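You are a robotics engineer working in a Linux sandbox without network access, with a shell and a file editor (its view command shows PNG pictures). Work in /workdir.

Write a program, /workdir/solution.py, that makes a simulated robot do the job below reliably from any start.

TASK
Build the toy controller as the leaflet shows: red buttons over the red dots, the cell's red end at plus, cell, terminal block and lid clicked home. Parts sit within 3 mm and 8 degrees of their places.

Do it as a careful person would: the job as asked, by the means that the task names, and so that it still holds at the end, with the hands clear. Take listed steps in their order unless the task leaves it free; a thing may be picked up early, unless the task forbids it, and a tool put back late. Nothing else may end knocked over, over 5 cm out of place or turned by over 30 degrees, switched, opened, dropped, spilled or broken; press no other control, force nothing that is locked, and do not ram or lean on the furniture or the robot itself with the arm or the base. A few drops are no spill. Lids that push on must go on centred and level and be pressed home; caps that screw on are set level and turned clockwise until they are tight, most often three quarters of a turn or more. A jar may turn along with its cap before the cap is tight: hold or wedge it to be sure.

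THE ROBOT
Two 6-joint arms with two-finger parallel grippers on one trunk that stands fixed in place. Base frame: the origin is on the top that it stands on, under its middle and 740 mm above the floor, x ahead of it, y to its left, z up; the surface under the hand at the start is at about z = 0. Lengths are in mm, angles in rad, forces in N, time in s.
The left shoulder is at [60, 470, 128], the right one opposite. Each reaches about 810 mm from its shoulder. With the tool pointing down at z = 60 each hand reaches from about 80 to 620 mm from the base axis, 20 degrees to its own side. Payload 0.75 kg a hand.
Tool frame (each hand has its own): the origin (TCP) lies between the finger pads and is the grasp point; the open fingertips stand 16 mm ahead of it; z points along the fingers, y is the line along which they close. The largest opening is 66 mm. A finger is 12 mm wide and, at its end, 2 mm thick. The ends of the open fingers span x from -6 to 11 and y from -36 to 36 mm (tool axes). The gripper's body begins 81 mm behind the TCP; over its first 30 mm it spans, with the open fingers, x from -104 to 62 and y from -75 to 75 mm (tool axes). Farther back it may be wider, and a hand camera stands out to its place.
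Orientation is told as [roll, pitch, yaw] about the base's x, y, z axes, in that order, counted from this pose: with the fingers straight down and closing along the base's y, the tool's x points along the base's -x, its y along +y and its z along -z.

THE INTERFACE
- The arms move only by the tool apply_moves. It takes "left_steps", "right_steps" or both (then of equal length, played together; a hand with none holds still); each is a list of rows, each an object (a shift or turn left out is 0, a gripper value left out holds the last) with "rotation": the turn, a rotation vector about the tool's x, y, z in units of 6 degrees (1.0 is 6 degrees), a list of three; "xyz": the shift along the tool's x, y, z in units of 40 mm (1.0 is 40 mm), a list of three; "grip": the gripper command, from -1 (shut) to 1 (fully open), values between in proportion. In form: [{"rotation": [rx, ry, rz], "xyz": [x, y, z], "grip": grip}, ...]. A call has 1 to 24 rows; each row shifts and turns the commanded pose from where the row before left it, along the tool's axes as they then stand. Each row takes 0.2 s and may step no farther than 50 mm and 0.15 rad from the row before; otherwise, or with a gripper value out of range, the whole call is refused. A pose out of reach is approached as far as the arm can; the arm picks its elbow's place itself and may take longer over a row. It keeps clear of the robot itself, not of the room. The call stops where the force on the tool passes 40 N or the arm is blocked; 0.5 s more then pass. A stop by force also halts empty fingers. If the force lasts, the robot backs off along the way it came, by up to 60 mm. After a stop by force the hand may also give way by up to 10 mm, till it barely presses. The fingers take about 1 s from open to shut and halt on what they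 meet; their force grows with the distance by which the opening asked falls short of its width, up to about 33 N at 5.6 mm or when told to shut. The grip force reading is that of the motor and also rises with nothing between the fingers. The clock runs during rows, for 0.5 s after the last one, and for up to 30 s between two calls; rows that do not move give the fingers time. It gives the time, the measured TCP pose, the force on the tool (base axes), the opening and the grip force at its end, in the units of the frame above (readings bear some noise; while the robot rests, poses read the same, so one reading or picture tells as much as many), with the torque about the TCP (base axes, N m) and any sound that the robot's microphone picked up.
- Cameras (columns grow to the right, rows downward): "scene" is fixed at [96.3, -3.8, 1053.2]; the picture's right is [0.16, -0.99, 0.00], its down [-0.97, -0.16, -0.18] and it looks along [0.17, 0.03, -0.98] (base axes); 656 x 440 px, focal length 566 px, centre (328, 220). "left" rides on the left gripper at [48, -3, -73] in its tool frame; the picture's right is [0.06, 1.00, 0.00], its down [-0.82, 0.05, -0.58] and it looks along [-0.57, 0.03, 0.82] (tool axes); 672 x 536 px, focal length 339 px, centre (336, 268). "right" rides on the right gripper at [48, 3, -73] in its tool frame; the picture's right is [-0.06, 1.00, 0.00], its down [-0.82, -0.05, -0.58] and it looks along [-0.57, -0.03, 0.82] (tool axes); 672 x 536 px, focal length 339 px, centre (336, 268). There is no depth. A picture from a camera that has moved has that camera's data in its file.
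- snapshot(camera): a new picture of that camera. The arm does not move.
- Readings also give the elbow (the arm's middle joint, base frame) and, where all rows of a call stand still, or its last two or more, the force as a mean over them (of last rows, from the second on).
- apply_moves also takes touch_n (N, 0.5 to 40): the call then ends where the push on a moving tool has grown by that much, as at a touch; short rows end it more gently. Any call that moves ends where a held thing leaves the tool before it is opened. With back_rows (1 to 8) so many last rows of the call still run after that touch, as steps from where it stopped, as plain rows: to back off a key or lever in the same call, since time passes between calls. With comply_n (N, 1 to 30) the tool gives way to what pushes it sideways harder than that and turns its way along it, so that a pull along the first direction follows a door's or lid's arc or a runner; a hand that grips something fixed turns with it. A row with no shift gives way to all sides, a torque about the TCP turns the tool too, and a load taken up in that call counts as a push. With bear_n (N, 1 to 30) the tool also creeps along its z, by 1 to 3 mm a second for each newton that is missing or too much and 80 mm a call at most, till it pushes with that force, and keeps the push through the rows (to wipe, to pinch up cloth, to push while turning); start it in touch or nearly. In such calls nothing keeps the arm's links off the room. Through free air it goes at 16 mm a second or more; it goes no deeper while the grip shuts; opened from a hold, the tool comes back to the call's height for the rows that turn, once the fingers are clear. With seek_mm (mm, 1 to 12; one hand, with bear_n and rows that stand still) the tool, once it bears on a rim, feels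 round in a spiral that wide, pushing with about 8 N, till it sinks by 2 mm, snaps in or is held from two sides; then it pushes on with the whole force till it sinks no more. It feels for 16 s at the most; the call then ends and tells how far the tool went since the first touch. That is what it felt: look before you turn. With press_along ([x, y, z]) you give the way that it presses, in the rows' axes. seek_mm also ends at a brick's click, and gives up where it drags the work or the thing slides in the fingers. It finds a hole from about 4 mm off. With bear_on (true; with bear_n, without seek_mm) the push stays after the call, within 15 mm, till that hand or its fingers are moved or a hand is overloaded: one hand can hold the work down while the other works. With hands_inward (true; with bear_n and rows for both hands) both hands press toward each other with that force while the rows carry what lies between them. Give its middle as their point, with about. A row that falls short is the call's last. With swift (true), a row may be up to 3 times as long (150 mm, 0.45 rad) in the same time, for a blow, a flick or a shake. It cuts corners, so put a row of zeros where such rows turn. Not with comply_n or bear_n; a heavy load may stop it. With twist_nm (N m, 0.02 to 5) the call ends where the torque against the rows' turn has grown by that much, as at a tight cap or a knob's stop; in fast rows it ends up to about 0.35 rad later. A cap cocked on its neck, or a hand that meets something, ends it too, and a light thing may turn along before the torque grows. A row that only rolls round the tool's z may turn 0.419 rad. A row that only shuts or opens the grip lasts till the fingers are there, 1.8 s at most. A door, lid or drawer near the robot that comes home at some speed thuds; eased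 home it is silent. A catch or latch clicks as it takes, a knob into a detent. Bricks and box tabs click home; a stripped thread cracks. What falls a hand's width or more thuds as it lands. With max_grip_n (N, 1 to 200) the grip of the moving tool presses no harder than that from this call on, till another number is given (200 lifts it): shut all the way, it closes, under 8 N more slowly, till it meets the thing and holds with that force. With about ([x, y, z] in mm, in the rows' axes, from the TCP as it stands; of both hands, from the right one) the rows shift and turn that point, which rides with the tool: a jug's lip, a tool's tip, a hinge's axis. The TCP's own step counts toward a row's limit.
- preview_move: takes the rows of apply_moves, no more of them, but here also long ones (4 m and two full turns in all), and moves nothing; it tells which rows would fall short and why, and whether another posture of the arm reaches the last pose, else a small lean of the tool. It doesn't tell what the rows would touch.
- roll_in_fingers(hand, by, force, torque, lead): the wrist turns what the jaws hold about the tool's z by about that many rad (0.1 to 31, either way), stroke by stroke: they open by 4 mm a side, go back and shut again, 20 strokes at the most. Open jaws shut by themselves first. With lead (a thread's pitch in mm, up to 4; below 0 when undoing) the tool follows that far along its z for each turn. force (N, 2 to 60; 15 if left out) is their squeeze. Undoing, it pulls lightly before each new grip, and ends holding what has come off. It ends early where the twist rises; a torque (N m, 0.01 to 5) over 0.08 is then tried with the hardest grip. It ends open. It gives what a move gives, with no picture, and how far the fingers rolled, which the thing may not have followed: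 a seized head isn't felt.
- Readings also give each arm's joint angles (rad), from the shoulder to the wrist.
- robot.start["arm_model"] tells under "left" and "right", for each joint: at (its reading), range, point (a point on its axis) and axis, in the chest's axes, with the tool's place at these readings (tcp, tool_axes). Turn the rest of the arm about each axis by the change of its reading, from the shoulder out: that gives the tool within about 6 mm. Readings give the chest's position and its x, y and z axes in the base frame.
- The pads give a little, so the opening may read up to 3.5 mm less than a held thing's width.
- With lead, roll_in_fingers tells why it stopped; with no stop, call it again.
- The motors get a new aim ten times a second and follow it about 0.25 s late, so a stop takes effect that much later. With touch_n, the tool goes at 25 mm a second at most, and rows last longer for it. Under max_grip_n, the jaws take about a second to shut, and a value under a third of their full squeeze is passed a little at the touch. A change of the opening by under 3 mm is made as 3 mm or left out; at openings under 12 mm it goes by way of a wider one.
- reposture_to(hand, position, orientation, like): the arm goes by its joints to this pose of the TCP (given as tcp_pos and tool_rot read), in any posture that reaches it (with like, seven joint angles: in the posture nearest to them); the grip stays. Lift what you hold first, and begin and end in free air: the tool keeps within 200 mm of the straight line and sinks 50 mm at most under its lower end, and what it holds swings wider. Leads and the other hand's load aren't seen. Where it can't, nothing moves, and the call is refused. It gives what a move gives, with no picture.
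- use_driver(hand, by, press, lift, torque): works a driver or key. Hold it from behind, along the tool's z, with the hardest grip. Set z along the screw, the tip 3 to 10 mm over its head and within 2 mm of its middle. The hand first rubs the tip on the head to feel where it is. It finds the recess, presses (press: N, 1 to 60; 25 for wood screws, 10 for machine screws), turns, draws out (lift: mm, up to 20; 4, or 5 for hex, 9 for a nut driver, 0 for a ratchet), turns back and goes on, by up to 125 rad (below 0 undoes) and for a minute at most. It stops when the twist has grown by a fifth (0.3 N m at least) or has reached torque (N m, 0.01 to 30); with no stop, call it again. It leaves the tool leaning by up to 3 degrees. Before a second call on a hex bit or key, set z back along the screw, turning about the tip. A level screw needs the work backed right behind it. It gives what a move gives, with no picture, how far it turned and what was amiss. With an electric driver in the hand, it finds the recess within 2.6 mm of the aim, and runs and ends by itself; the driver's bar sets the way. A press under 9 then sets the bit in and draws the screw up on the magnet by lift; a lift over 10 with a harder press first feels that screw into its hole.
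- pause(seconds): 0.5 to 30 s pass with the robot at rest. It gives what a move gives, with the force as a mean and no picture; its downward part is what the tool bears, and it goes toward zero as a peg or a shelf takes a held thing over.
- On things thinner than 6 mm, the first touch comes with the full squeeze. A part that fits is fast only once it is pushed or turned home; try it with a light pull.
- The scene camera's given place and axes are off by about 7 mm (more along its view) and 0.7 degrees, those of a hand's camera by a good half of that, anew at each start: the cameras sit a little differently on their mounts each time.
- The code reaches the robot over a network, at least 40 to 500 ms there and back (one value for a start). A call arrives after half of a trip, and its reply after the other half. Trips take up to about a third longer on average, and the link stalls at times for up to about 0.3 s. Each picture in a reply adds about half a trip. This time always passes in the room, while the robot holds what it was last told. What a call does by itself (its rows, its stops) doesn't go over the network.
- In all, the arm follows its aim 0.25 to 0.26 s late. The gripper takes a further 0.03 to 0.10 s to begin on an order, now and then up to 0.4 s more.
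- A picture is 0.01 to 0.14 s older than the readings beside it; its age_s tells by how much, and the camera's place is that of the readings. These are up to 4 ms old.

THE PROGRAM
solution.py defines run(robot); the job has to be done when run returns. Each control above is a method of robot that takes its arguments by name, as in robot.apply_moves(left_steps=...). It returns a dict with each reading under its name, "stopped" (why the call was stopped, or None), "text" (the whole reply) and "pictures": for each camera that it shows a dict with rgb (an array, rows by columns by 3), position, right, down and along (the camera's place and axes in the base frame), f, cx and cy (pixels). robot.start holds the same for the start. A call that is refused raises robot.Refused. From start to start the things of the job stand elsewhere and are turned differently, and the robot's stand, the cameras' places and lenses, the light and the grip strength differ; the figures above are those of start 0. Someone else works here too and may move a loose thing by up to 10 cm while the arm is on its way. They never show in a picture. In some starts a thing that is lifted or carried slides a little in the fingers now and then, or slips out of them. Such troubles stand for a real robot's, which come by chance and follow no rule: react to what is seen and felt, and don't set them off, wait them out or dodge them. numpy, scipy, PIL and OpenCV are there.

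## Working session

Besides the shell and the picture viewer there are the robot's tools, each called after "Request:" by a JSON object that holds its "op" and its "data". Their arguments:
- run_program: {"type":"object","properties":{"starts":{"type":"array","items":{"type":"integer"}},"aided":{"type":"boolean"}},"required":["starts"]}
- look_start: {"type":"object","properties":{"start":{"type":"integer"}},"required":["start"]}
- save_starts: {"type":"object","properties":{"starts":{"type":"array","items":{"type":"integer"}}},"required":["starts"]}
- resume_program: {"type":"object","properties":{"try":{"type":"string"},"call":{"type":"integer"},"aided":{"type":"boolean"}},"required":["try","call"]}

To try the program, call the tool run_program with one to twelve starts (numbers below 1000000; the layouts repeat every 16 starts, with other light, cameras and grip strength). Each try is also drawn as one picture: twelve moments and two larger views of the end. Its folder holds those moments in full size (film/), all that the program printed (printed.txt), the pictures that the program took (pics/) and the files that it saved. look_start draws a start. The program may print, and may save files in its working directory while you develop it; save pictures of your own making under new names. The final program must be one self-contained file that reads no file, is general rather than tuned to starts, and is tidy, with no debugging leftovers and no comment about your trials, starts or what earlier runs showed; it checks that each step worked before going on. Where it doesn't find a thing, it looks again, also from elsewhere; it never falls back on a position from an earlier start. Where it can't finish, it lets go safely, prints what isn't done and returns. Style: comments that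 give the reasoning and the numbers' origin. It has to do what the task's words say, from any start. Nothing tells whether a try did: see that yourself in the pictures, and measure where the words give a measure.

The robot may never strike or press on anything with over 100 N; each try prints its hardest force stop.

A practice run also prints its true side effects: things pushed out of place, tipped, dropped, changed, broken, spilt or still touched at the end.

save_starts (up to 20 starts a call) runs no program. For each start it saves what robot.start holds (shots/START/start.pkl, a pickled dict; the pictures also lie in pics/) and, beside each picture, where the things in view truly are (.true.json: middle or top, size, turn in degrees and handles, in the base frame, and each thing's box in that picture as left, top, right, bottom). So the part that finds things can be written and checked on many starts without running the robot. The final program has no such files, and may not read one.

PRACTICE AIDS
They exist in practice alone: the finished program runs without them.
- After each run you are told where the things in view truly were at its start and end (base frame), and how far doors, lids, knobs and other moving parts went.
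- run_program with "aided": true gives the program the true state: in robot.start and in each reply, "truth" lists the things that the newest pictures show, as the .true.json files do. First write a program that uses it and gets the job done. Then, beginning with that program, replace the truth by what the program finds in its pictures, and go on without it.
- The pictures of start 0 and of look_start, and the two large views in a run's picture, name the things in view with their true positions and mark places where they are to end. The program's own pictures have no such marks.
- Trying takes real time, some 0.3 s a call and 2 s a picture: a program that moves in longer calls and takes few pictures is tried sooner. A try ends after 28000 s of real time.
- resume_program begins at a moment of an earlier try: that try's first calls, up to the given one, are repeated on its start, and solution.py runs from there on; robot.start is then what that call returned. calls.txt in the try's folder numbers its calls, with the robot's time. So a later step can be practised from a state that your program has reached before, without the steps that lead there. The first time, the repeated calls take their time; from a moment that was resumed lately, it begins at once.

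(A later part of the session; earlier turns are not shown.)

Request:
{"op": "run_program", "data": {"starts": [41217,63523,119208,141610,164012,186414,152811,74404]}}

```text
start 41217: the program ran to its end; ended at 1265 s after 603 calls; force stops 0; side effects: none; picture: runs/033_start41217/film.png
truly, at the start (base frame, mm): large micro switch middle [279.0, 199.0, 20.0], turned 132.0 degrees; large micro switch middle [164.0, 162.0, 9.0], turned -41.0 degrees; large micro switch middle [208.0, 67.0, 20.0], turned 77.0 degrees; large micro switch middle [308.0, 270.0, 9.0], turned -88.0 degrees; large micro switch middle [320.0, 97.0, 20.0], turned 136.0 degrees; large micro switch middle [522.0, 61.0, 5.0], turned -98.0 degrees; large micro switch middle [428.0, 213.0, 20.0], turned 137.0 degrees; large micro switch middle [321.0, 48.0, 20.0], turned -101.0 degrees; wooden key pad middle [344.0, -312.0, 21.0], turned -43.0 degrees; wooden key pad middle [417.0, -245.0, 21.0], turned -179.0 degrees; wooden key pad middle [427.0, -378.0, 21.0], turned 169.0 degrees; wooden key pad middle [450.0, -336.0, 21.0], turned -174.0 degrees; wooden key pad middle [297.0, -238.0, 21.0], turned 24.0 degrees; wooden key pad middle [303.0, -412.0, 21.0], turned 83.0 degrees; wooden key pad middle [256.0, -335.0, 21.0], turned 122.0 degrees; wooden key pad middle [318.0, -350.0, 21.0], turned -46.0 degrees
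truly, at the end (base frame, mm): large micro switch middle [306.0, -27.0, 23.0], turned 0.0 degrees; large micro switch middle [283.0, -121.0, 23.0], turned 90.0 degrees; large micro switch middle [261.0, -143.0, 23.0], turned 180.0 degrees; large micro switch middle [306.0, -143.0, 23.0], turned 0.0 degrees; large micro switch middle [260.0, -27.0, 23.0], turned 180.0 degrees; large micro switch middle [283.0, -166.0, 23.0], turned -90.0 degrees; large micro switch middle [283.0, -4.0, 23.0], turned 90.0 degrees; large micro switch middle [284.0, -50.0, 23.0], turned -90.0 degrees; wooden key pad middle [313.0, -143.0, 43.0], turned 90.0 degrees; wooden key pad middle [254.0, -28.0, 43.0], turned -90.0 degrees; wooden key pad middle [314.0, -28.0, 43.0], turned -90.0 degrees; wooden key pad middle [284.0, -58.0, 43.0], turned 180.0 degrees; wooden key pad middle [284.0, 3.0, 43.0], turned 180.0 degrees; wooden key pad middle [253.0, -143.0, 43.0], turned 90.0 degrees; wooden key pad middle [283.0, -114.0, 43.0], turned 0.0 degrees; wooden key pad middle [283.0, -174.0, 43.0], turned 0.0 degrees
The controller is built.

start 63523: the program ran to its end; ended at 1341 s after 689 calls; force stops 0; side effects: none; picture: runs/033_start63523/film.png
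truly, at the start (base frame, mm): large micro switch middle [189.0, 220.0, 9.0], turned -65.0 degrees; large micro switch middle [220.0, 168.0, 20.0], turned 97.0 degrees; large micro switch middle [151.0, 83.0, 9.0], turned 163.0 degrees; large micro switch middle [220.0, 275.0, 9.0], turned -60.0 degrees; large micro switch middle [325.0, 113.0, 20.0], turned -105.0 degrees; large micro switch middle [390.0, 152.0, 20.0], turned -53.0 degrees; large micro switch middle [487.0, 46.0, 20.0], turned -118.0 degrees; large micro switch middle [486.0, 209.0, 20.0], turned 75.0 degrees; wooden key pad middle [268.0, -250.0, 21.0], turned -90.0 degrees; wooden key pad middle [472.0, -247.0, 21.0], turned 28.0 degrees; wooden key pad middle [465.0, -333.0, 21.0], turned 21.0 degrees; wooden key pad middle [434.0, -395.0, 21.0], turned -114.0 degrees; wooden key pad middle [316.0, -305.0, 21.0], turned -144.0 degrees; wooden key pad middle [455.0, -288.0, 21.0], turned 124.0 degrees; wooden key pad middle [376.0, -332.0, 21.0], turned -116.0 degrees; wooden key pad middle [349.0, -409.0, 21.0], turned 127.0 degrees
truly, at the end (base frame, mm): large micro switch middle [260.0, -143.0, 23.0], turned 180.0 degrees; large micro switch middle [306.0, -144.0, 23.0], turned 0.0 degrees; large micro switch middle [283.0, -50.0, 23.0], turned -90.0 degrees; large micro switch middle [283.0, -120.0, 23.0], turned 89.0 degrees; large micro switch middle [306.0, -27.0, 23.0], turned 0.0 degrees; large micro switch middle [260.0, -28.0, 23.0], turned -180.0 degrees; large micro switch middle [283.0, -166.0, 23.0], turned -90.0 degrees; large micro switch middle [283.0, -4.0, 23.0], turned 90.0 degrees; wooden key pad middle [253.0, -144.0, 43.0], turned -91.0 degrees; wooden key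 pad middle [283.0, -113.0, 43.0], turned 0.0 degrees; wooden key pad middle [283.0, -58.0, 43.0], turned 0.0 degrees; wooden key pad middle [313.0, -27.0, 43.0], turned -91.0 degrees; wooden key pad middle [313.0, -143.0, 43.0], turned -90.0 degrees; wooden key pad middle [253.0, -28.0, 43.0], turned 90.0 degrees; wooden key pad middle [283.0, 3.0, 43.0], turned 0.0 degrees; wooden key pad middle [283.0, -173.0, 43.0], turned 180.0 degrees
Trying again, since the fingers don't hold the switch as they should.
The controller is built.

start 119208: the program ran to its end; ended at 969 s after 529 calls; force stops 0; side effects: none; picture: runs/033_start119208/film.png
truly, at the start (base frame, mm): large micro switch middle [302.0, 275.0, 5.0], turned 23.0 degrees; large micro switch middle [204.0, 158.0, 20.0], turned 161.0 degrees; large micro switch middle [164.0, 127.0, 9.0], turned -62.0 degrees; large micro switch middle [292.0, 293.0, 9.0], turned -60.0 degrees; large micro switch middle [431.0, 29.0, 20.0], turned -41.0 degrees; large micro switch middle [445.0, 86.0, 20.0], turned -86.0 degrees; large micro switch middle [409.0, 95.0, 20.0], turned 82.0 degrees; large micro switch middle [481.0, 170.0, 20.0], turned 140.0 degrees; wooden key pad middle [426.0, -347.0, 21.0], turned -155.0 degrees; wooden key pad middle [342.0, -420.0, 21.0], turned 39.0 degrees; wooden key pad middle [380.0, -330.0, 21.0], turned -60.0 degrees; wooden key pad middle [435.0, -270.0, 21.0], turned -166.0 degrees; wooden key pad middle [383.0, -268.0, 21.0], turned -122.0 degrees; wooden key pad middle [401.0, -424.0, 21.0], turned 40.0 degrees; wooden key pad middle [290.0, -414.0, 21.0], turned -52.0 degrees; wooden key pad middle [479.0, -280.0, 21.0], turned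 -143.0 degrees
truly, at the end (base frame, mm): large micro switch middle [285.0, -168.0, 23.0], turned -90.0 degrees; large micro switch middle [262.0, -29.0, 23.0], turned -180.0 degrees; large micro switch middle [307.0, -145.0, 23.0], turned 0.0 degrees; large micro switch middle [285.0, -121.0, 23.0], turned 90.0 degrees; large micro switch middle [261.0, -144.0, 23.0], turned 180.0 degrees; large micro switch middle [285.0, -5.0, 23.0], turned 90.0 degrees; large micro switch middle [307.0, -28.0, 23.0], turned 0.0 degrees; wooden key pad middle [255.0, -29.0, 43.0], turned -90.0 degrees; wooden key pad middle [285.0, -175.0, 43.0], turned 1.0 degrees; wooden key pad middle [255.0, -145.0, 43.0], turned 90.0 degrees; wooden key pad middle [285.0, -59.0, 43.0], turned -180.0 degrees; wooden key pad middle [315.0, -29.0, 43.0], turned -90.0 degrees; wooden key pad middle [285.0, 1.0, 43.0], turned -180.0 degrees; wooden key pad middle [285.0, -115.0, 43.0], turned 0.0 degrees; wooden key pad middle [314.0, -145.0, 43.0], turned 91.0 degrees; rechargeable cell middle [260.0, -87.0, 21.0], turned -90.0 degrees
Trying again, since the cell has left the fingers.
The controller is built.

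start 141610: the program ran to its end; ended at 1278 s after 602 calls; force stops 0; side effects: none; picture: runs/033_start141610/film.png
truly, at the start (base frame, mm): large micro switch middle [174.0, 271.0, 9.0], turned -141.0 degrees; large micro switch middle [179.0, 157.0, 9.0], turned -23.0 degrees; large micro switch middle [188.0, 58.0, 9.0], turned -96.0 degrees; large micro switch middle [149.0, 208.0, 9.0], turned 62.0 degrees; large micro switch middle [302.0, 77.0, 20.0], turned -93.0 degrees; large micro switch middle [261.0, 155.0, 20.0], turned 14.0 degrees; large micro switch middle [355.0, 176.0, 20.0], turned 3.0 degrees; large micro switch middle [450.0, 77.0, 20.0], turned -53.0 degrees; wooden key pad middle [272.0, -373.0, 21.0], turned 172.0 degrees; wooden key pad middle [347.0, -267.0, 21.0], turned 144.0 degrees; wooden key pad middle [357.0, -353.0, 21.0], turned -174.0 degrees; wooden key pad middle [424.0, -299.0, 21.0], turned 58.0 degrees; wooden key pad middle [456.0, -362.0, 21.0], turned -44.0 degrees; wooden key pad middle [368.0, -305.0, 21.0], turned 5.0 degrees; wooden key pad middle [305.0, -408.0, 21.0], turned -130.0 degrees; wooden key pad middle [409.0, -404.0, 21.0], turned -125.0 degrees
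truly, at the end (base frame, mm): large micro switch middle [283.0, -120.0, 23.0], turned 90.0 degrees; large micro switch middle [307.0, -27.0, 23.0], turned 0.0 degrees; large micro switch middle [283.0, -50.0, 23.0], turned -90.0 degrees; large micro switch middle [260.0, -27.0, 23.0], turned -180.0 degrees; large micro switch middle [284.0, -4.0, 23.0], turned 90.0 degrees; large micro switch middle [307.0, -143.0, 23.0], turned 0.0 degrees; wooden key pad middle [284.0, -113.0, 43.0], turned -180.0 degrees; wooden key pad middle [313.0, -143.0, 43.0], turned -90.0 degrees; wooden key pad middle [284.0, -173.0, 43.0], turned 180.0 degrees; wooden key pad middle [284.0, -57.0, 43.0], turned -180.0 degrees; wooden key pad middle [253.0, -27.0, 43.0], turned -90.0 degrees; wooden key pad middle [283.0, 3.0, 43.0], turned -180.0 degrees; wooden key pad middle [254.0, -143.0, 43.0], turned -90.0 degrees; wooden key pad middle [314.0, -27.0, 43.0], turned -90.0 degrees; rechargeable cell middle [259.0, -85.0, 21.0], turned -90.0 degrees; terminal block middle [308.0, -85.0, 22.0], turned 91.0 degrees
The controller is built.

start 164012: the program ran to its end; ended at 1405 s after 743 calls; force stops 0; side effects: none; picture: runs/033_start164012/film.png
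truly, at the start (base frame, mm): large micro switch middle [247.0, 239.0, 20.0], turned 58.0 degrees; large micro switch middle [192.0, 122.0, 15.0], turned 171.0 degrees; large micro switch middle [160.0, 176.0, 9.0], turned -23.0 degrees; large micro switch middle [239.0, 188.0, 20.0], turned 46.0 degrees; large micro switch middle [308.0, 137.0, 20.0], turned 86.0 degrees; large micro switch middle [410.0, 207.0, 20.0], turned -27.0 degrees; large micro switch middle [437.0, 70.0, 20.0], turned -134.0 degrees; large micro switch middle [499.0, 153.0, 20.0], turned 85.0 degrees; wooden key pad middle [294.0, -374.0, 21.0], turned 15.0 degrees; wooden key pad middle [313.0, -293.0, 21.0], turned 93.0 degrees; wooden key pad middle [455.0, -287.0, 21.0], turned -45.0 degrees; wooden key pad middle [393.0, -261.0, 21.0], turned -146.0 degrees; wooden key pad middle [262.0, -320.0, 21.0], turned 7.0 degrees; wooden key pad middle [391.0, -335.0, 21.0], turned 42.0 degrees; wooden key pad middle [383.0, -470.0, 10.0], turned 26.0 degrees; wooden key pad middle [288.0, -251.0, 20.0], turned 5.0 degrees
truly, at the end (base frame, mm): large micro switch middle [260.0, -143.0, 23.0], turned -180.0 degrees; large micro switch middle [283.0, -166.0, 23.0], turned -90.0 degrees; wooden key pad middle [282.0, -173.0, 43.0], turned 180.0 degrees; controller lid middle [283.0, -85.0, 42.0], turned 90.0 degrees; black plug middle [294.0, 376.0, 6.0], turned -1.0 degrees; black plug middle [336.0, 376.0, 6.0], turned -179.0 degrees; red plug middle [261.0, 376.0, 6.0], turned -179.0 degrees; black lead middle [315.0, 458.0, 3.0]; blue plug middle [369.0, 376.0, 6.0], turned -1.0 degrees; red plug middle [219.0, 376.0, 6.0], turned -1.0 degrees; red lead middle [240.0, 458.0,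 3.0]; blue lead middle [390.0, 458.0, 3.0]; blue plug middle [411.0, 376.0, 6.0], turned -179.0 degrees; yellow plug middle [444.0, 376.0, 6.0], turned -1.0 degrees; yellow lead middle [465.0, 458.0, 3.0]; yellow plug middle [486.0, 376.0, 6.0], turned -179.0 degrees
The controller is built.

start 186414: the program ran to its end; ended at 1441 s after 632 calls; force stops 0; side effects: none; picture: runs/033_start186414/film.png
truly, at the start (base frame, mm): large micro switch middle [274.0, 273.0, 20.0], turned 119.0 degrees; large micro switch middle [210.0, 125.0, 20.0], turned 70.0 degrees; large micro switch middle [189.0, 205.0, 14.0], turned -179.0 degrees; large micro switch middle [308.0, 255.0, 20.0], turned -85.0 degrees; large micro switch middle [516.0, 154.0, 5.0], turned 78.0 degrees; large micro switch middle [348.0, 238.0, 20.0], turned -96.0 degrees; large micro switch middle [483.0, 241.0, 20.0], turned 3.0 degrees; large micro switch middle [528.0, 75.0, 14.0], turned -67.0 degrees; wooden key pad middle [380.0, -330.0, 21.0], turned 153.0 degrees; wooden key pad middle [452.0, -300.0, 21.0], turned -134.0 degrees; wooden key pad middle [433.0, -241.0, 21.0], turned 63.0 degrees; wooden key pad middle [302.0, -219.0, 21.0], turned -147.0 degrees; wooden key pad middle [271.0, -307.0, 21.0], turned -32.0 degrees; wooden key pad middle [406.0, -372.0, 21.0], turned 156.0 degrees; wooden key pad middle [325.0, -310.0, 18.0], turned -137.0 degrees; wooden key pad middle [408.0, -287.0, 21.0], turned 35.0 degrees
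truly, at the end (base frame, mm): large micro switch middle [283.0, -70.0, 23.0], turned 90.0 degrees; large micro switch middle [306.0, 23.0, 23.0], turned 0.0 degrees; large micro switch middle [283.0, -116.0, 23.0], turned -89.0 degrees; large micro switch middle [260.0, 23.0, 23.0], turned -180.0 degrees; large micro switch middle [260.0, -93.0, 23.0], turned -179.0 degrees; large micro switch middle [283.0, 46.0, 23.0], turned 91.0 degrees; large micro switch middle [283.0, 0.0, 23.0], turned -89.0 degrees; large micro switch middle [306.0, -93.0, 23.0], turned 0.0 degrees; wooden key pad middle [253.0, 23.0, 43.0], turned 90.0 degrees; wooden key pad middle [283.0, -7.0, 43.0], turned 0.0 degrees; wooden key pad middle [314.0, 23.0, 43.0], turned 90.0 degrees; wooden key pad middle [253.0, -93.0, 43.0], turned 90.0 degrees; wooden key pad middle [313.0, -93.0, 43.0], turned 90.0 degrees; wooden key pad middle [283.0, -123.0, 43.0], turned -179.0 degrees; wooden key pad middle [283.0, -63.0, 43.0], turned -180.0 degrees; wooden key pad middle [283.0, 53.0, 43.0], turned 1.0 degrees
The controller is built.

start 152811: the program ran to its end; ended at 1236 s after 606 calls; force stops 0; side effects: none; picture: runs/033_start152811/film.png
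truly, at the start (base frame, mm): large micro switch middle [226.0, 368.0, 9.0], turned 4.0 degrees; large micro switch middle [172.0, 213.0, 9.0], turned -129.0 degrees; large micro switch middle [214.0, 157.0, 20.0], turned 17.0 degrees; large micro switch middle [180.0, 378.0, 9.0], turned 155.0 degrees; large micro switch middle [484.0, 304.0, 20.0], turned 3.0 degrees; large micro switch middle [373.0, 208.0, 20.0], turned 123.0 degrees; large micro switch middle [496.0, 273.0, 20.0], turned -25.0 degrees; large micro switch middle [489.0, 216.0, 20.0], turned 162.0 degrees; wooden key pad middle [284.0, -258.0, 21.0], turned -160.0 degrees; wooden key pad middle [489.0, -154.0, 21.0], turned 54.0 degrees; wooden key pad middle [442.0, -198.0, 21.0], turned 150.0 degrees; wooden key pad middle [296.0, -197.0, 21.0], turned 86.0 degrees; wooden key pad middle [436.0, -307.0, 21.0], turned 130.0 degrees; wooden key pad middle [367.0, -363.0, 10.0], turned 129.0 degrees; wooden key pad middle [401.0, -196.0, 21.0], turned 60.0 degrees; wooden key pad middle [366.0, -247.0, 21.0], turned 175.0 degrees
truly, at the end (base frame, mm): large micro switch middle [306.0, -43.0, 23.0], turned 0.0 degrees; large micro switch middle [261.0, -43.0, 23.0], turned 180.0 degrees; large micro switch middle [283.0, 50.0, 23.0], turned -90.0 degrees; large micro switch middle [283.0, -66.0, 23.0], turned -90.0 degrees; large micro switch middle [261.0, 73.0, 23.0], turned 180.0 degrees; large micro switch middle [284.0, 96.0, 23.0], turned 90.0 degrees; large micro switch middle [307.0, 73.0, 23.0], turned 0.0 degrees; large micro switch middle [283.0, -20.0, 23.0], turned 90.0 degrees; wooden key pad middle [253.0, -43.0, 43.0], turned 90.0 degrees; wooden key pad middle [283.0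, -13.0, 43.0], turned 0.0 degrees; wooden key pad middle [313.0, 73.0, 43.0], turned -90.0 degrees; wooden key pad middle [283.0, 103.0, 43.0], turned 0.0 degrees; wooden key pad middle [253.0, 73.0, 43.0], turned 90.0 degrees; wooden key pad middle [314.0, -43.0, 43.0], turned 90.0 degrees; wooden key pad middle [284.0, 43.0, 43.0], turned 0.0 degrees; wooden key pad middle [283.0, -73.0, 43.0], turned -180.0 degrees
The controller is built.

start 74404: the program ran to its end; ended at 1288 s after 608 calls; force stops 0; side effects: none; picture: runs/033_start74404/film.png
truly, at the start (base frame, mm): large micro switch middle [215.0, 388.0, 9.0], turned -123.0 degrees; large micro switch middle [179.0, 172.0, 5.0], turned -83.0 degrees; large micro switch middle [166.0, 225.0, 9.0], turned -87.0 degrees; large micro switch middle [178.0, 336.0, 5.0], turned -124.0 degrees; large micro switch middle [405.0, 225.0, 20.0], turned -1.0 degrees; large micro switch middle [361.0, 169.0, 20.0], turned 177.0 degrees; large micro switch middle [439.0, 167.0, 20.0], turned 169.0 degrees; large micro switch middle [495.0, 161.0, 20.0], turned 0.0 degrees; wooden key pad middle [254.0, -227.0, 21.0], turned 180.0 degrees; wooden key pad middle [440.0, -180.0, 21.0], turned -94.0 degrees; wooden key pad middle [409.0, -183.0, 21.0], turned -74.0 degrees; wooden key pad middle [368.0, -217.0, 21.0], turned 60.0 degrees; wooden key pad middle [311.0, -239.0, 21.0], turned -59.0 degrees; wooden key pad middle [409.0, -333.0, 10.0], turned 158.0 degrees; wooden key pad middle [276.0, -333.0, 10.0], turned -32.0 degrees; rechargeable cell middle [296.0, 213.0, 18.0], turned -156.0 degrees
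truly, at the end (base frame, mm): large micro switch middle [261.0, -44.0, 23.0], turned -180.0 degrees; large micro switch middle [284.0, -66.0, 23.0], turned -90.0 degrees; large micro switch middle [283.0, 49.0, 23.0], turned -90.0 degrees; large micro switch middle [307.0, -43.0, 23.0], turned 0.0 degrees; large micro switch middle [261.0, 72.0, 23.0], turned -180.0 degrees; large micro switch middle [284.0, 96.0, 23.0], turned 90.0 degrees; large micro switch middle [307.0, 73.0, 23.0], turned 0.0 degrees; large micro switch middle [284.0, -21.0, 23.0], turned 90.0 degrees; wooden key pad middle [254.0, -43.0, 43.0], turned -90.0 degrees; wooden key pad middle [284.0, 102.0, 43.0], turned 0.0 degrees; wooden key pad middle [283.0, -73.0, 43.0], turned 0.0 degrees; wooden key pad middle [283.0, 42.0, 43.0], turned 1.0 degrees; wooden key pad middle [314.0, 73.0, 43.0], turned 90.0 degrees; wooden key pad middle [314.0, -43.0, 43.0], turned -90.0 degrees; wooden key pad middle [283.0, -14.0, 43.0], turned -180.0 degrees; wooden key pad middle [254.0, 73.0, 43.0], turned -90.0 degrees
The controller is built.
```

```bash
cd /workdir; cp solution.py final_F1.py; for s in 164012 119208 141610; do ls runs/033_start$s/pics/*.png | wc -l; ls runs/033_start$s/pics/*.png | tail -4; done; cat pm.py
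```

```text
247
runs/033_start164012/pics/795_right.png
runs/033_start164012/pics/797_right.png
runs/033_start164012/pics/799_right.png
runs/033_start164012/pics/801_right.png
183
runs/033_start119208/pics/574_right.png
runs/033_start119208/pics/576_right.png
runs/033_start119208/pics/578_right.png
runs/033_start119208/pics/580_right.png
206
runs/033_start141610/pics/651_right.png
runs/033_start141610/pics/653_right.png
runs/033_start141610/pics/655_right.png
runs/033_start141610/pics/658_right.png
# pm.py run cols width crop(x0,y0,x1,y1) names...
import sys,cv2,numpy as np,glob
run,cols,w=sys.argv[1],int(sys.argv[2]),int(sys.argv[3]);c=eval(sys.argv[4]);ims=[]
for n in sys.argv[5:]:
    f=glob.glob('runs/%s/pics/%03d_*.png'%(run,int(n)))[0];im=cv2.imread(f)[c[1]:c[3],c[0]:c[2]]
    im=np.clip(im*(240/np.percentile(im,99)),0,255).astype(np.uint8)
    im=cv2.resize(im,(w,w*im.shape[0]//im.shape[1]),interpolation=cv2.INTER_AREA if w<im.shape[1] else cv2.INTER_CUBIC);cv2.putText(im,n,(3,16),0,.55,(0,255,255),2);ims.append(im)
while len(ims)%cols: ims.append(0*ims[0])
cv2.imwrite('/tmp/m.png',np.vstack([np.hstack(ims[i:i+cols]) for i in range(0,len(ims),cols)]))
```

View /workdir/runs/033_start164012/film.png

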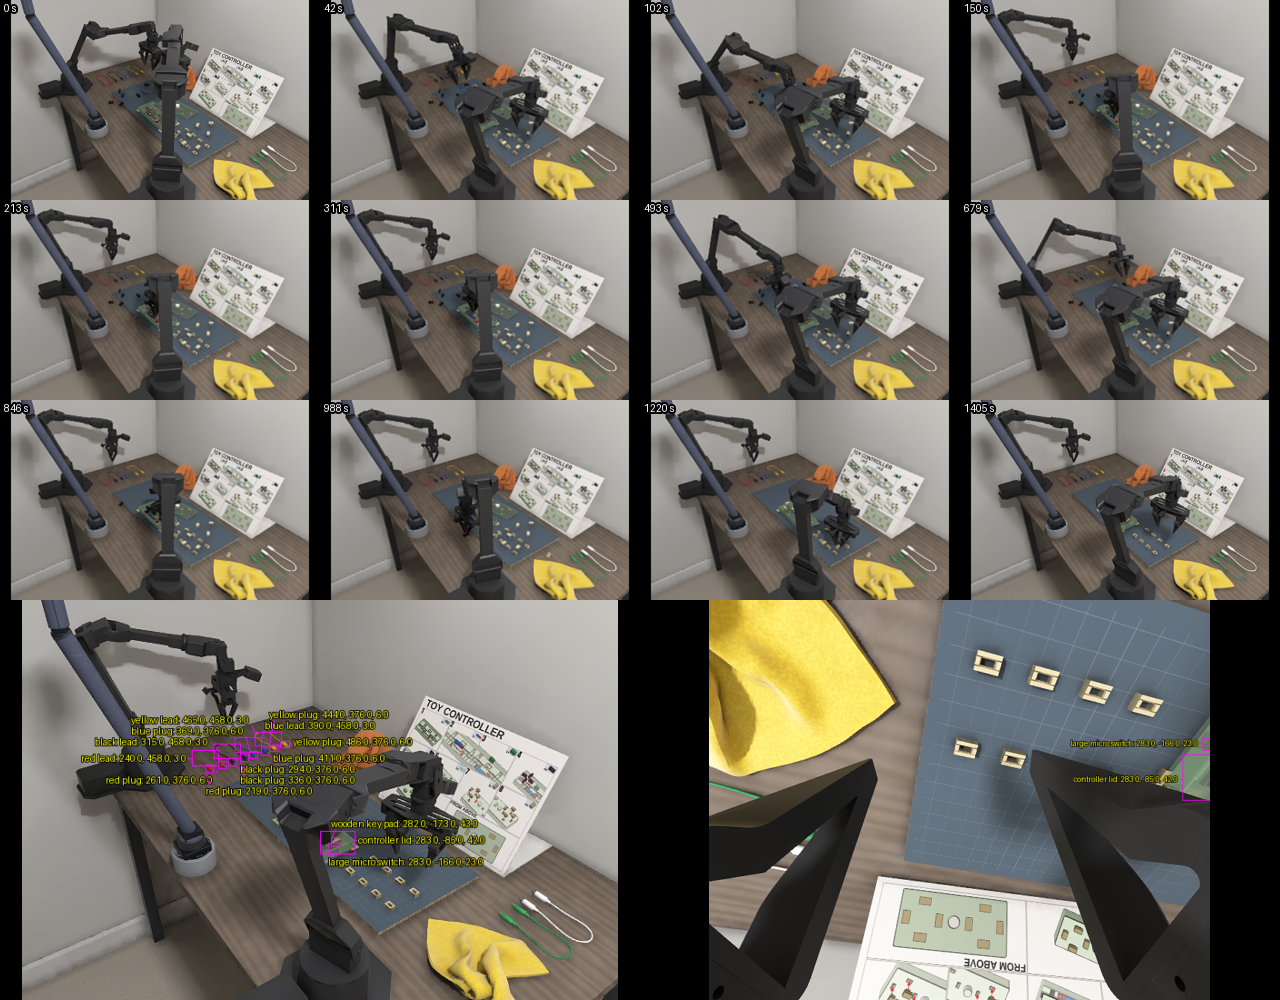

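```bash
cd /workdir; cat > last.py <<'EOF'
# last.py runprefix starts... : one late inspection picture per start
import sys,cv2,numpy as np,glob
ims=[]
for s in sys.argv[2:]:
    fs=sorted(glob.glob('runs/%s_start%s/pics/*.png'%(sys.argv[1],s)),key=lambda f:int(f.split('/')[-1].split('_')[0]))
    for f in (fs[-3],fs[-1]):
        im=cv2.imread(f)[0:330,86:586];im=np.clip(im*(240/np.percentile(im,99)),0,255).astype(np.uint8)
        im=cv2.resize(im,(400,264),interpolation=cv2.INTER_AREA);cv2.putText(im,s,(3,16),0,.55,(0,255,255),2);ims.append(im)
while len(ims)%4: ims.append(0*ims[0])
cv2.imwrite('/tmp/m.png',np.vstack([np.hstack(ims[i:i+4]) for i in range(0,len(ims),4)]))
EOF
python3 last.py 033 164012 119208 141610 41217 63523 186414 152811 74404
```

```text
(no output)
```

View /tmp/m.png

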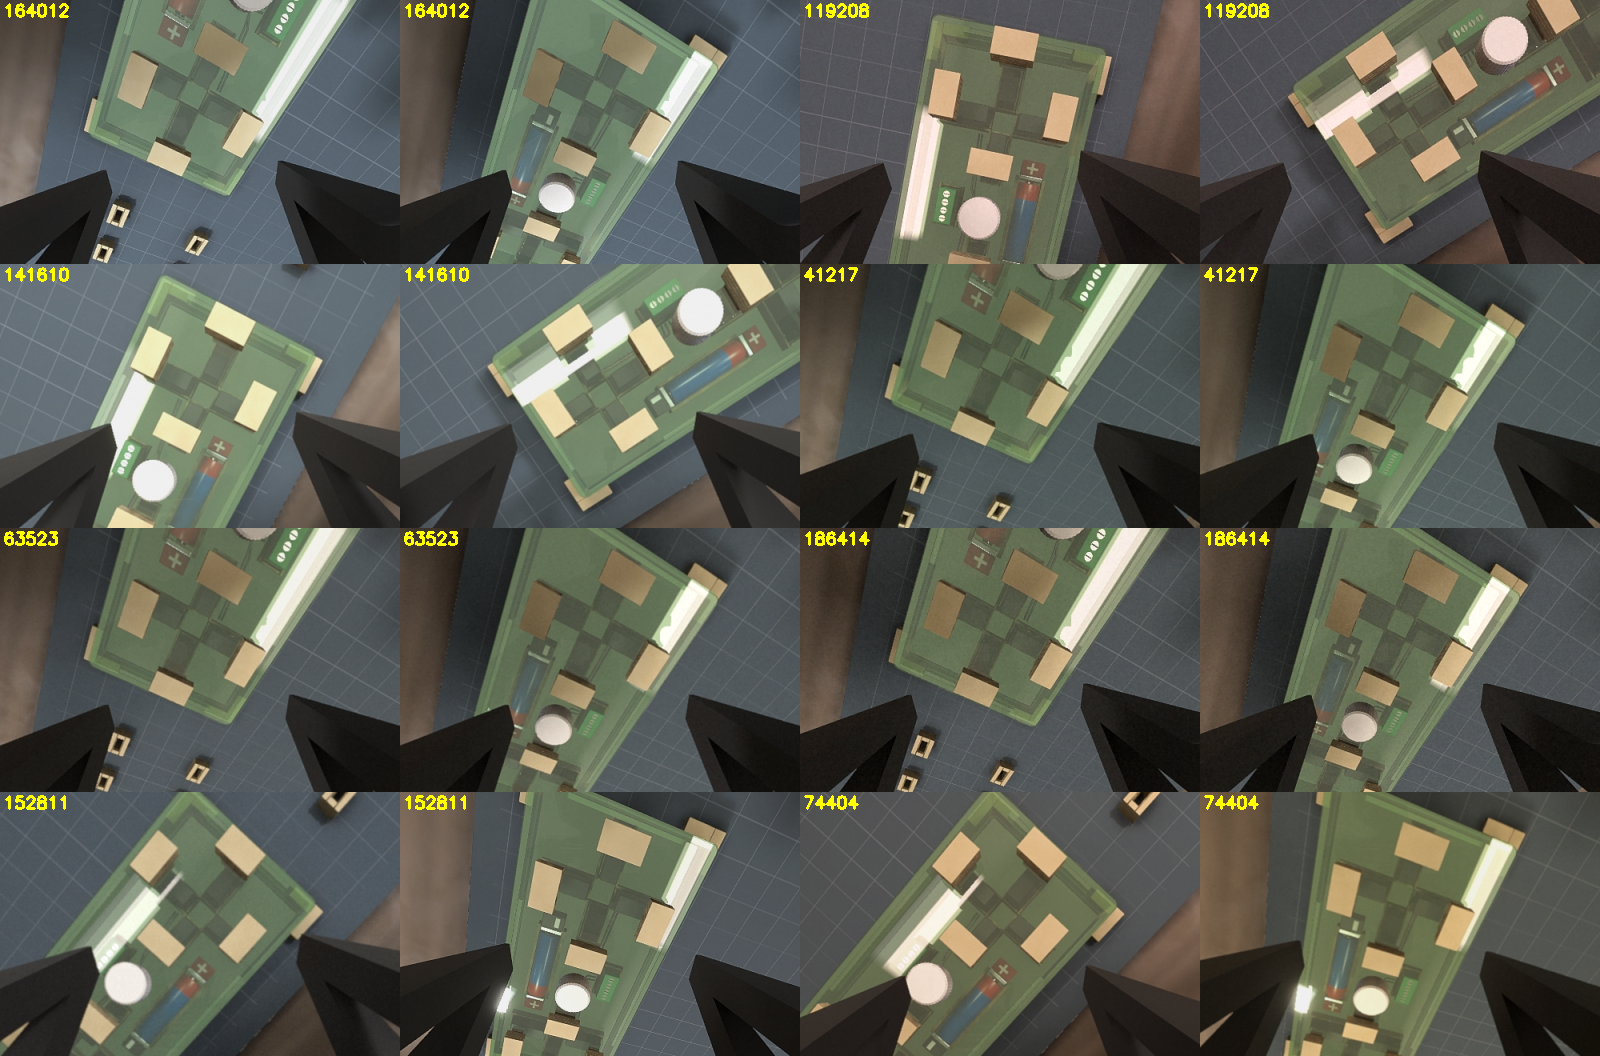

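```bash
cd /workdir; ls runs/033_start164012/pics/*.png | sed 's/.*\///; s/.png//' | sort -n | sed -n 22,100p | tr '\n' ' '; python3 pm.py 033_start164012 8 200 "(136,60,536,360)" $(ls runs/033_start164012/pics/*.png | sed 's/.*\///; s/_.*//' | sort -n | sed -n 26,81p)
```

```text
051_left 055_left 057_left 061_left 066_left 070_left 072_left 075_left 077_left 082_left 093_right 096_right 098_right 113_right 116_right 118_right 133_right 135_right 138_right 152_right 154_right 157_right 159_right 161_right 164_right 167_right 173_right 176_right 178_right 181_right 183_right 187_right 195_right 197_right 200_right 207_right 209_right 212_right 214_right 218_left 220_left 224_left 227_left 233_left 235_left 238_left 242_left 246_left 251_left 255_right 257_right 262_right 266_right 268_right 270_right 272_right 274_right 276_right 283_right 285_right 288_left 295_left 298_left 300_left 302_left 304_left 306_left 310_left 317_left 321_left 323_left 325_left 327_left 330_left 332_left 334_left 336_left 339_left 343_left 
```

View /tmp/m.png

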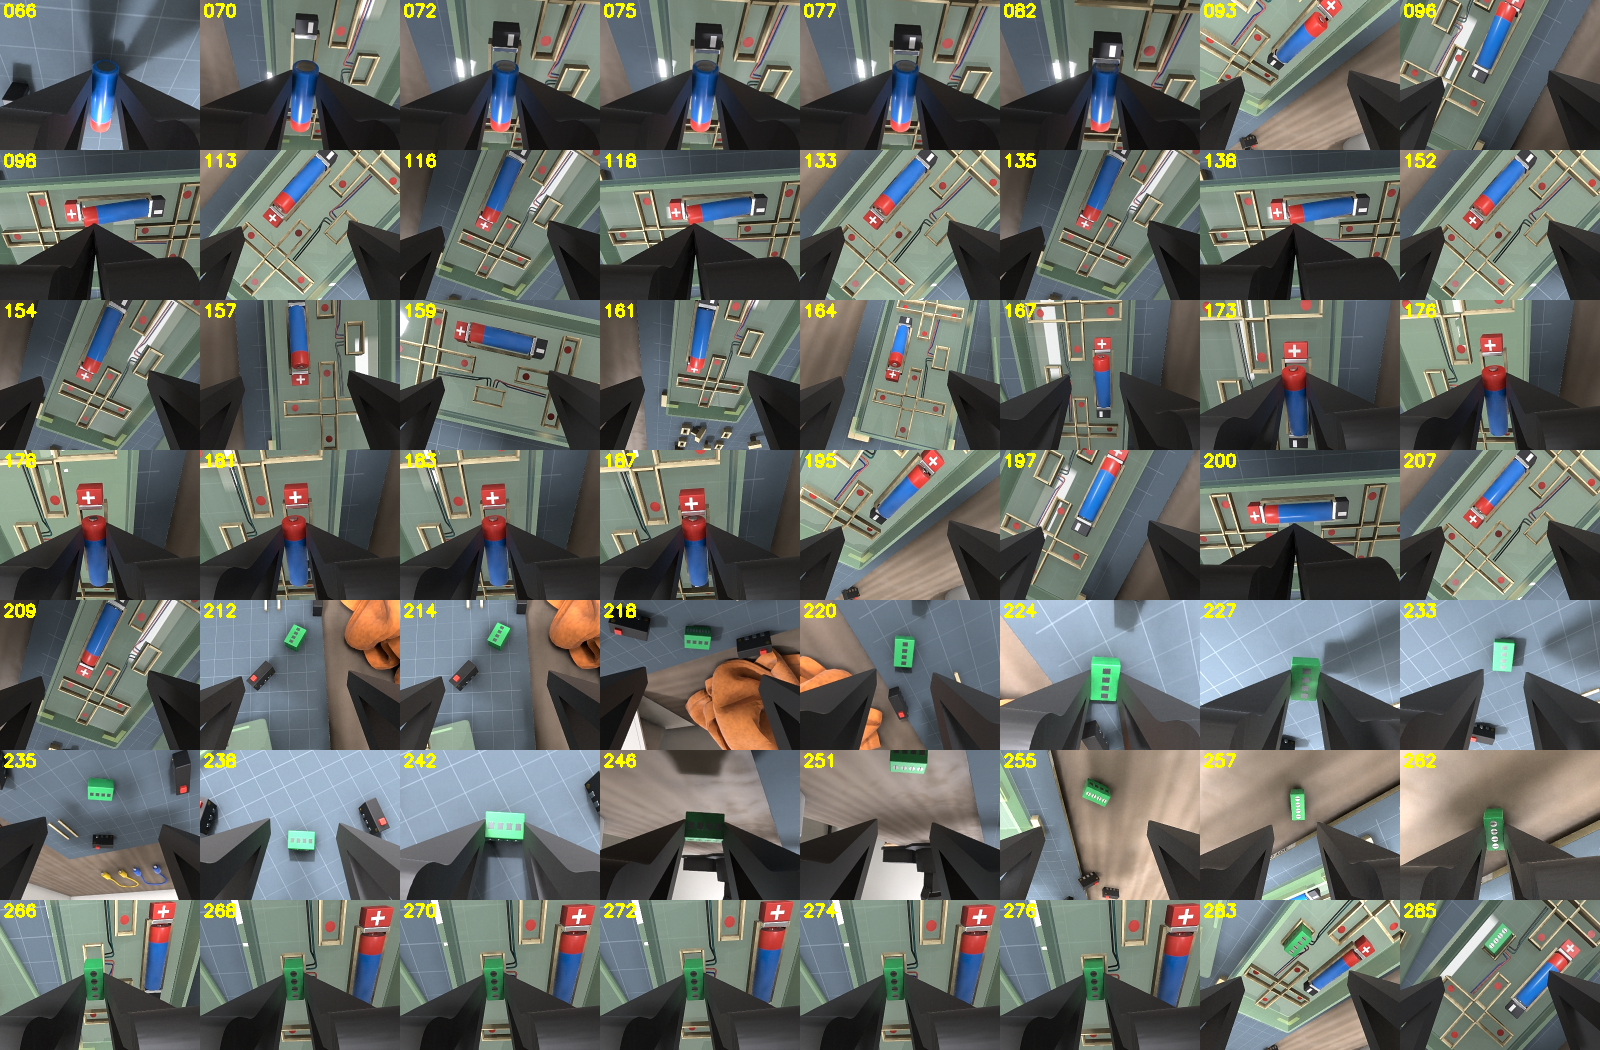

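```bash
cd /workdir && cmp solution.py final_F1.py && echo same && wc -l solution.py && ls
```

```text
same
2236 solution.py
D_left.pkl
D_right.pkl
V0.pkl
X.pkl
base_x.py
build.py
colours.pkl
dev
dims.py
e1.py
e2.py
e3.py
e4.py
e5.py
ed.py
final_F1.py
grid.py
kin.py
last.py
lib0.py
lk.sh
mont.py
ortho.py
pics
pm.py
rc.py
runs
shots
show.sh
slib.py
solution.py
src
src_ctx10
src_ctx11
src_ctx6
src_ctx8
src_ctx9
start0
steps.pkl
summ.py
t1.py
t10.py
t11.py
t12.py
t13.py
t14.py
t15.py
t16.py
t17.py
t18.py
t19.py
t2.py
t20.py
t21.py
t22.py
t3.py
t30.py
t31.py
t32.py
t33.py
t34.py
t35.py
t36.py
t37.py
t38.py
t39.py
t4.py
t40.py
t41.py
t5.py
t50.py
t51.py
t52.py
t53.py
t54.py
t55.py
t56.py
t57.py
t58.py
t59.py
t6.out
t6.py
t60.py
t61.py
t62.py
t63.py
t64.py
t65.py
t66.py
t67.py
t68.py
t69.py
t7.py
t70.py
t71.py
t72.py
t73.py
t74.py
t75.py
t76.py
t77.py
t78.py
t79.py
t8.py
t80.py
t81.py
t82.py
t83.py
t84.py
t85.py
t86.py
t87.py
t88.py
t89.py
t9.py
t90.py
t91.py
t92.py
t93.py
tl.py
v
xlib.py
```

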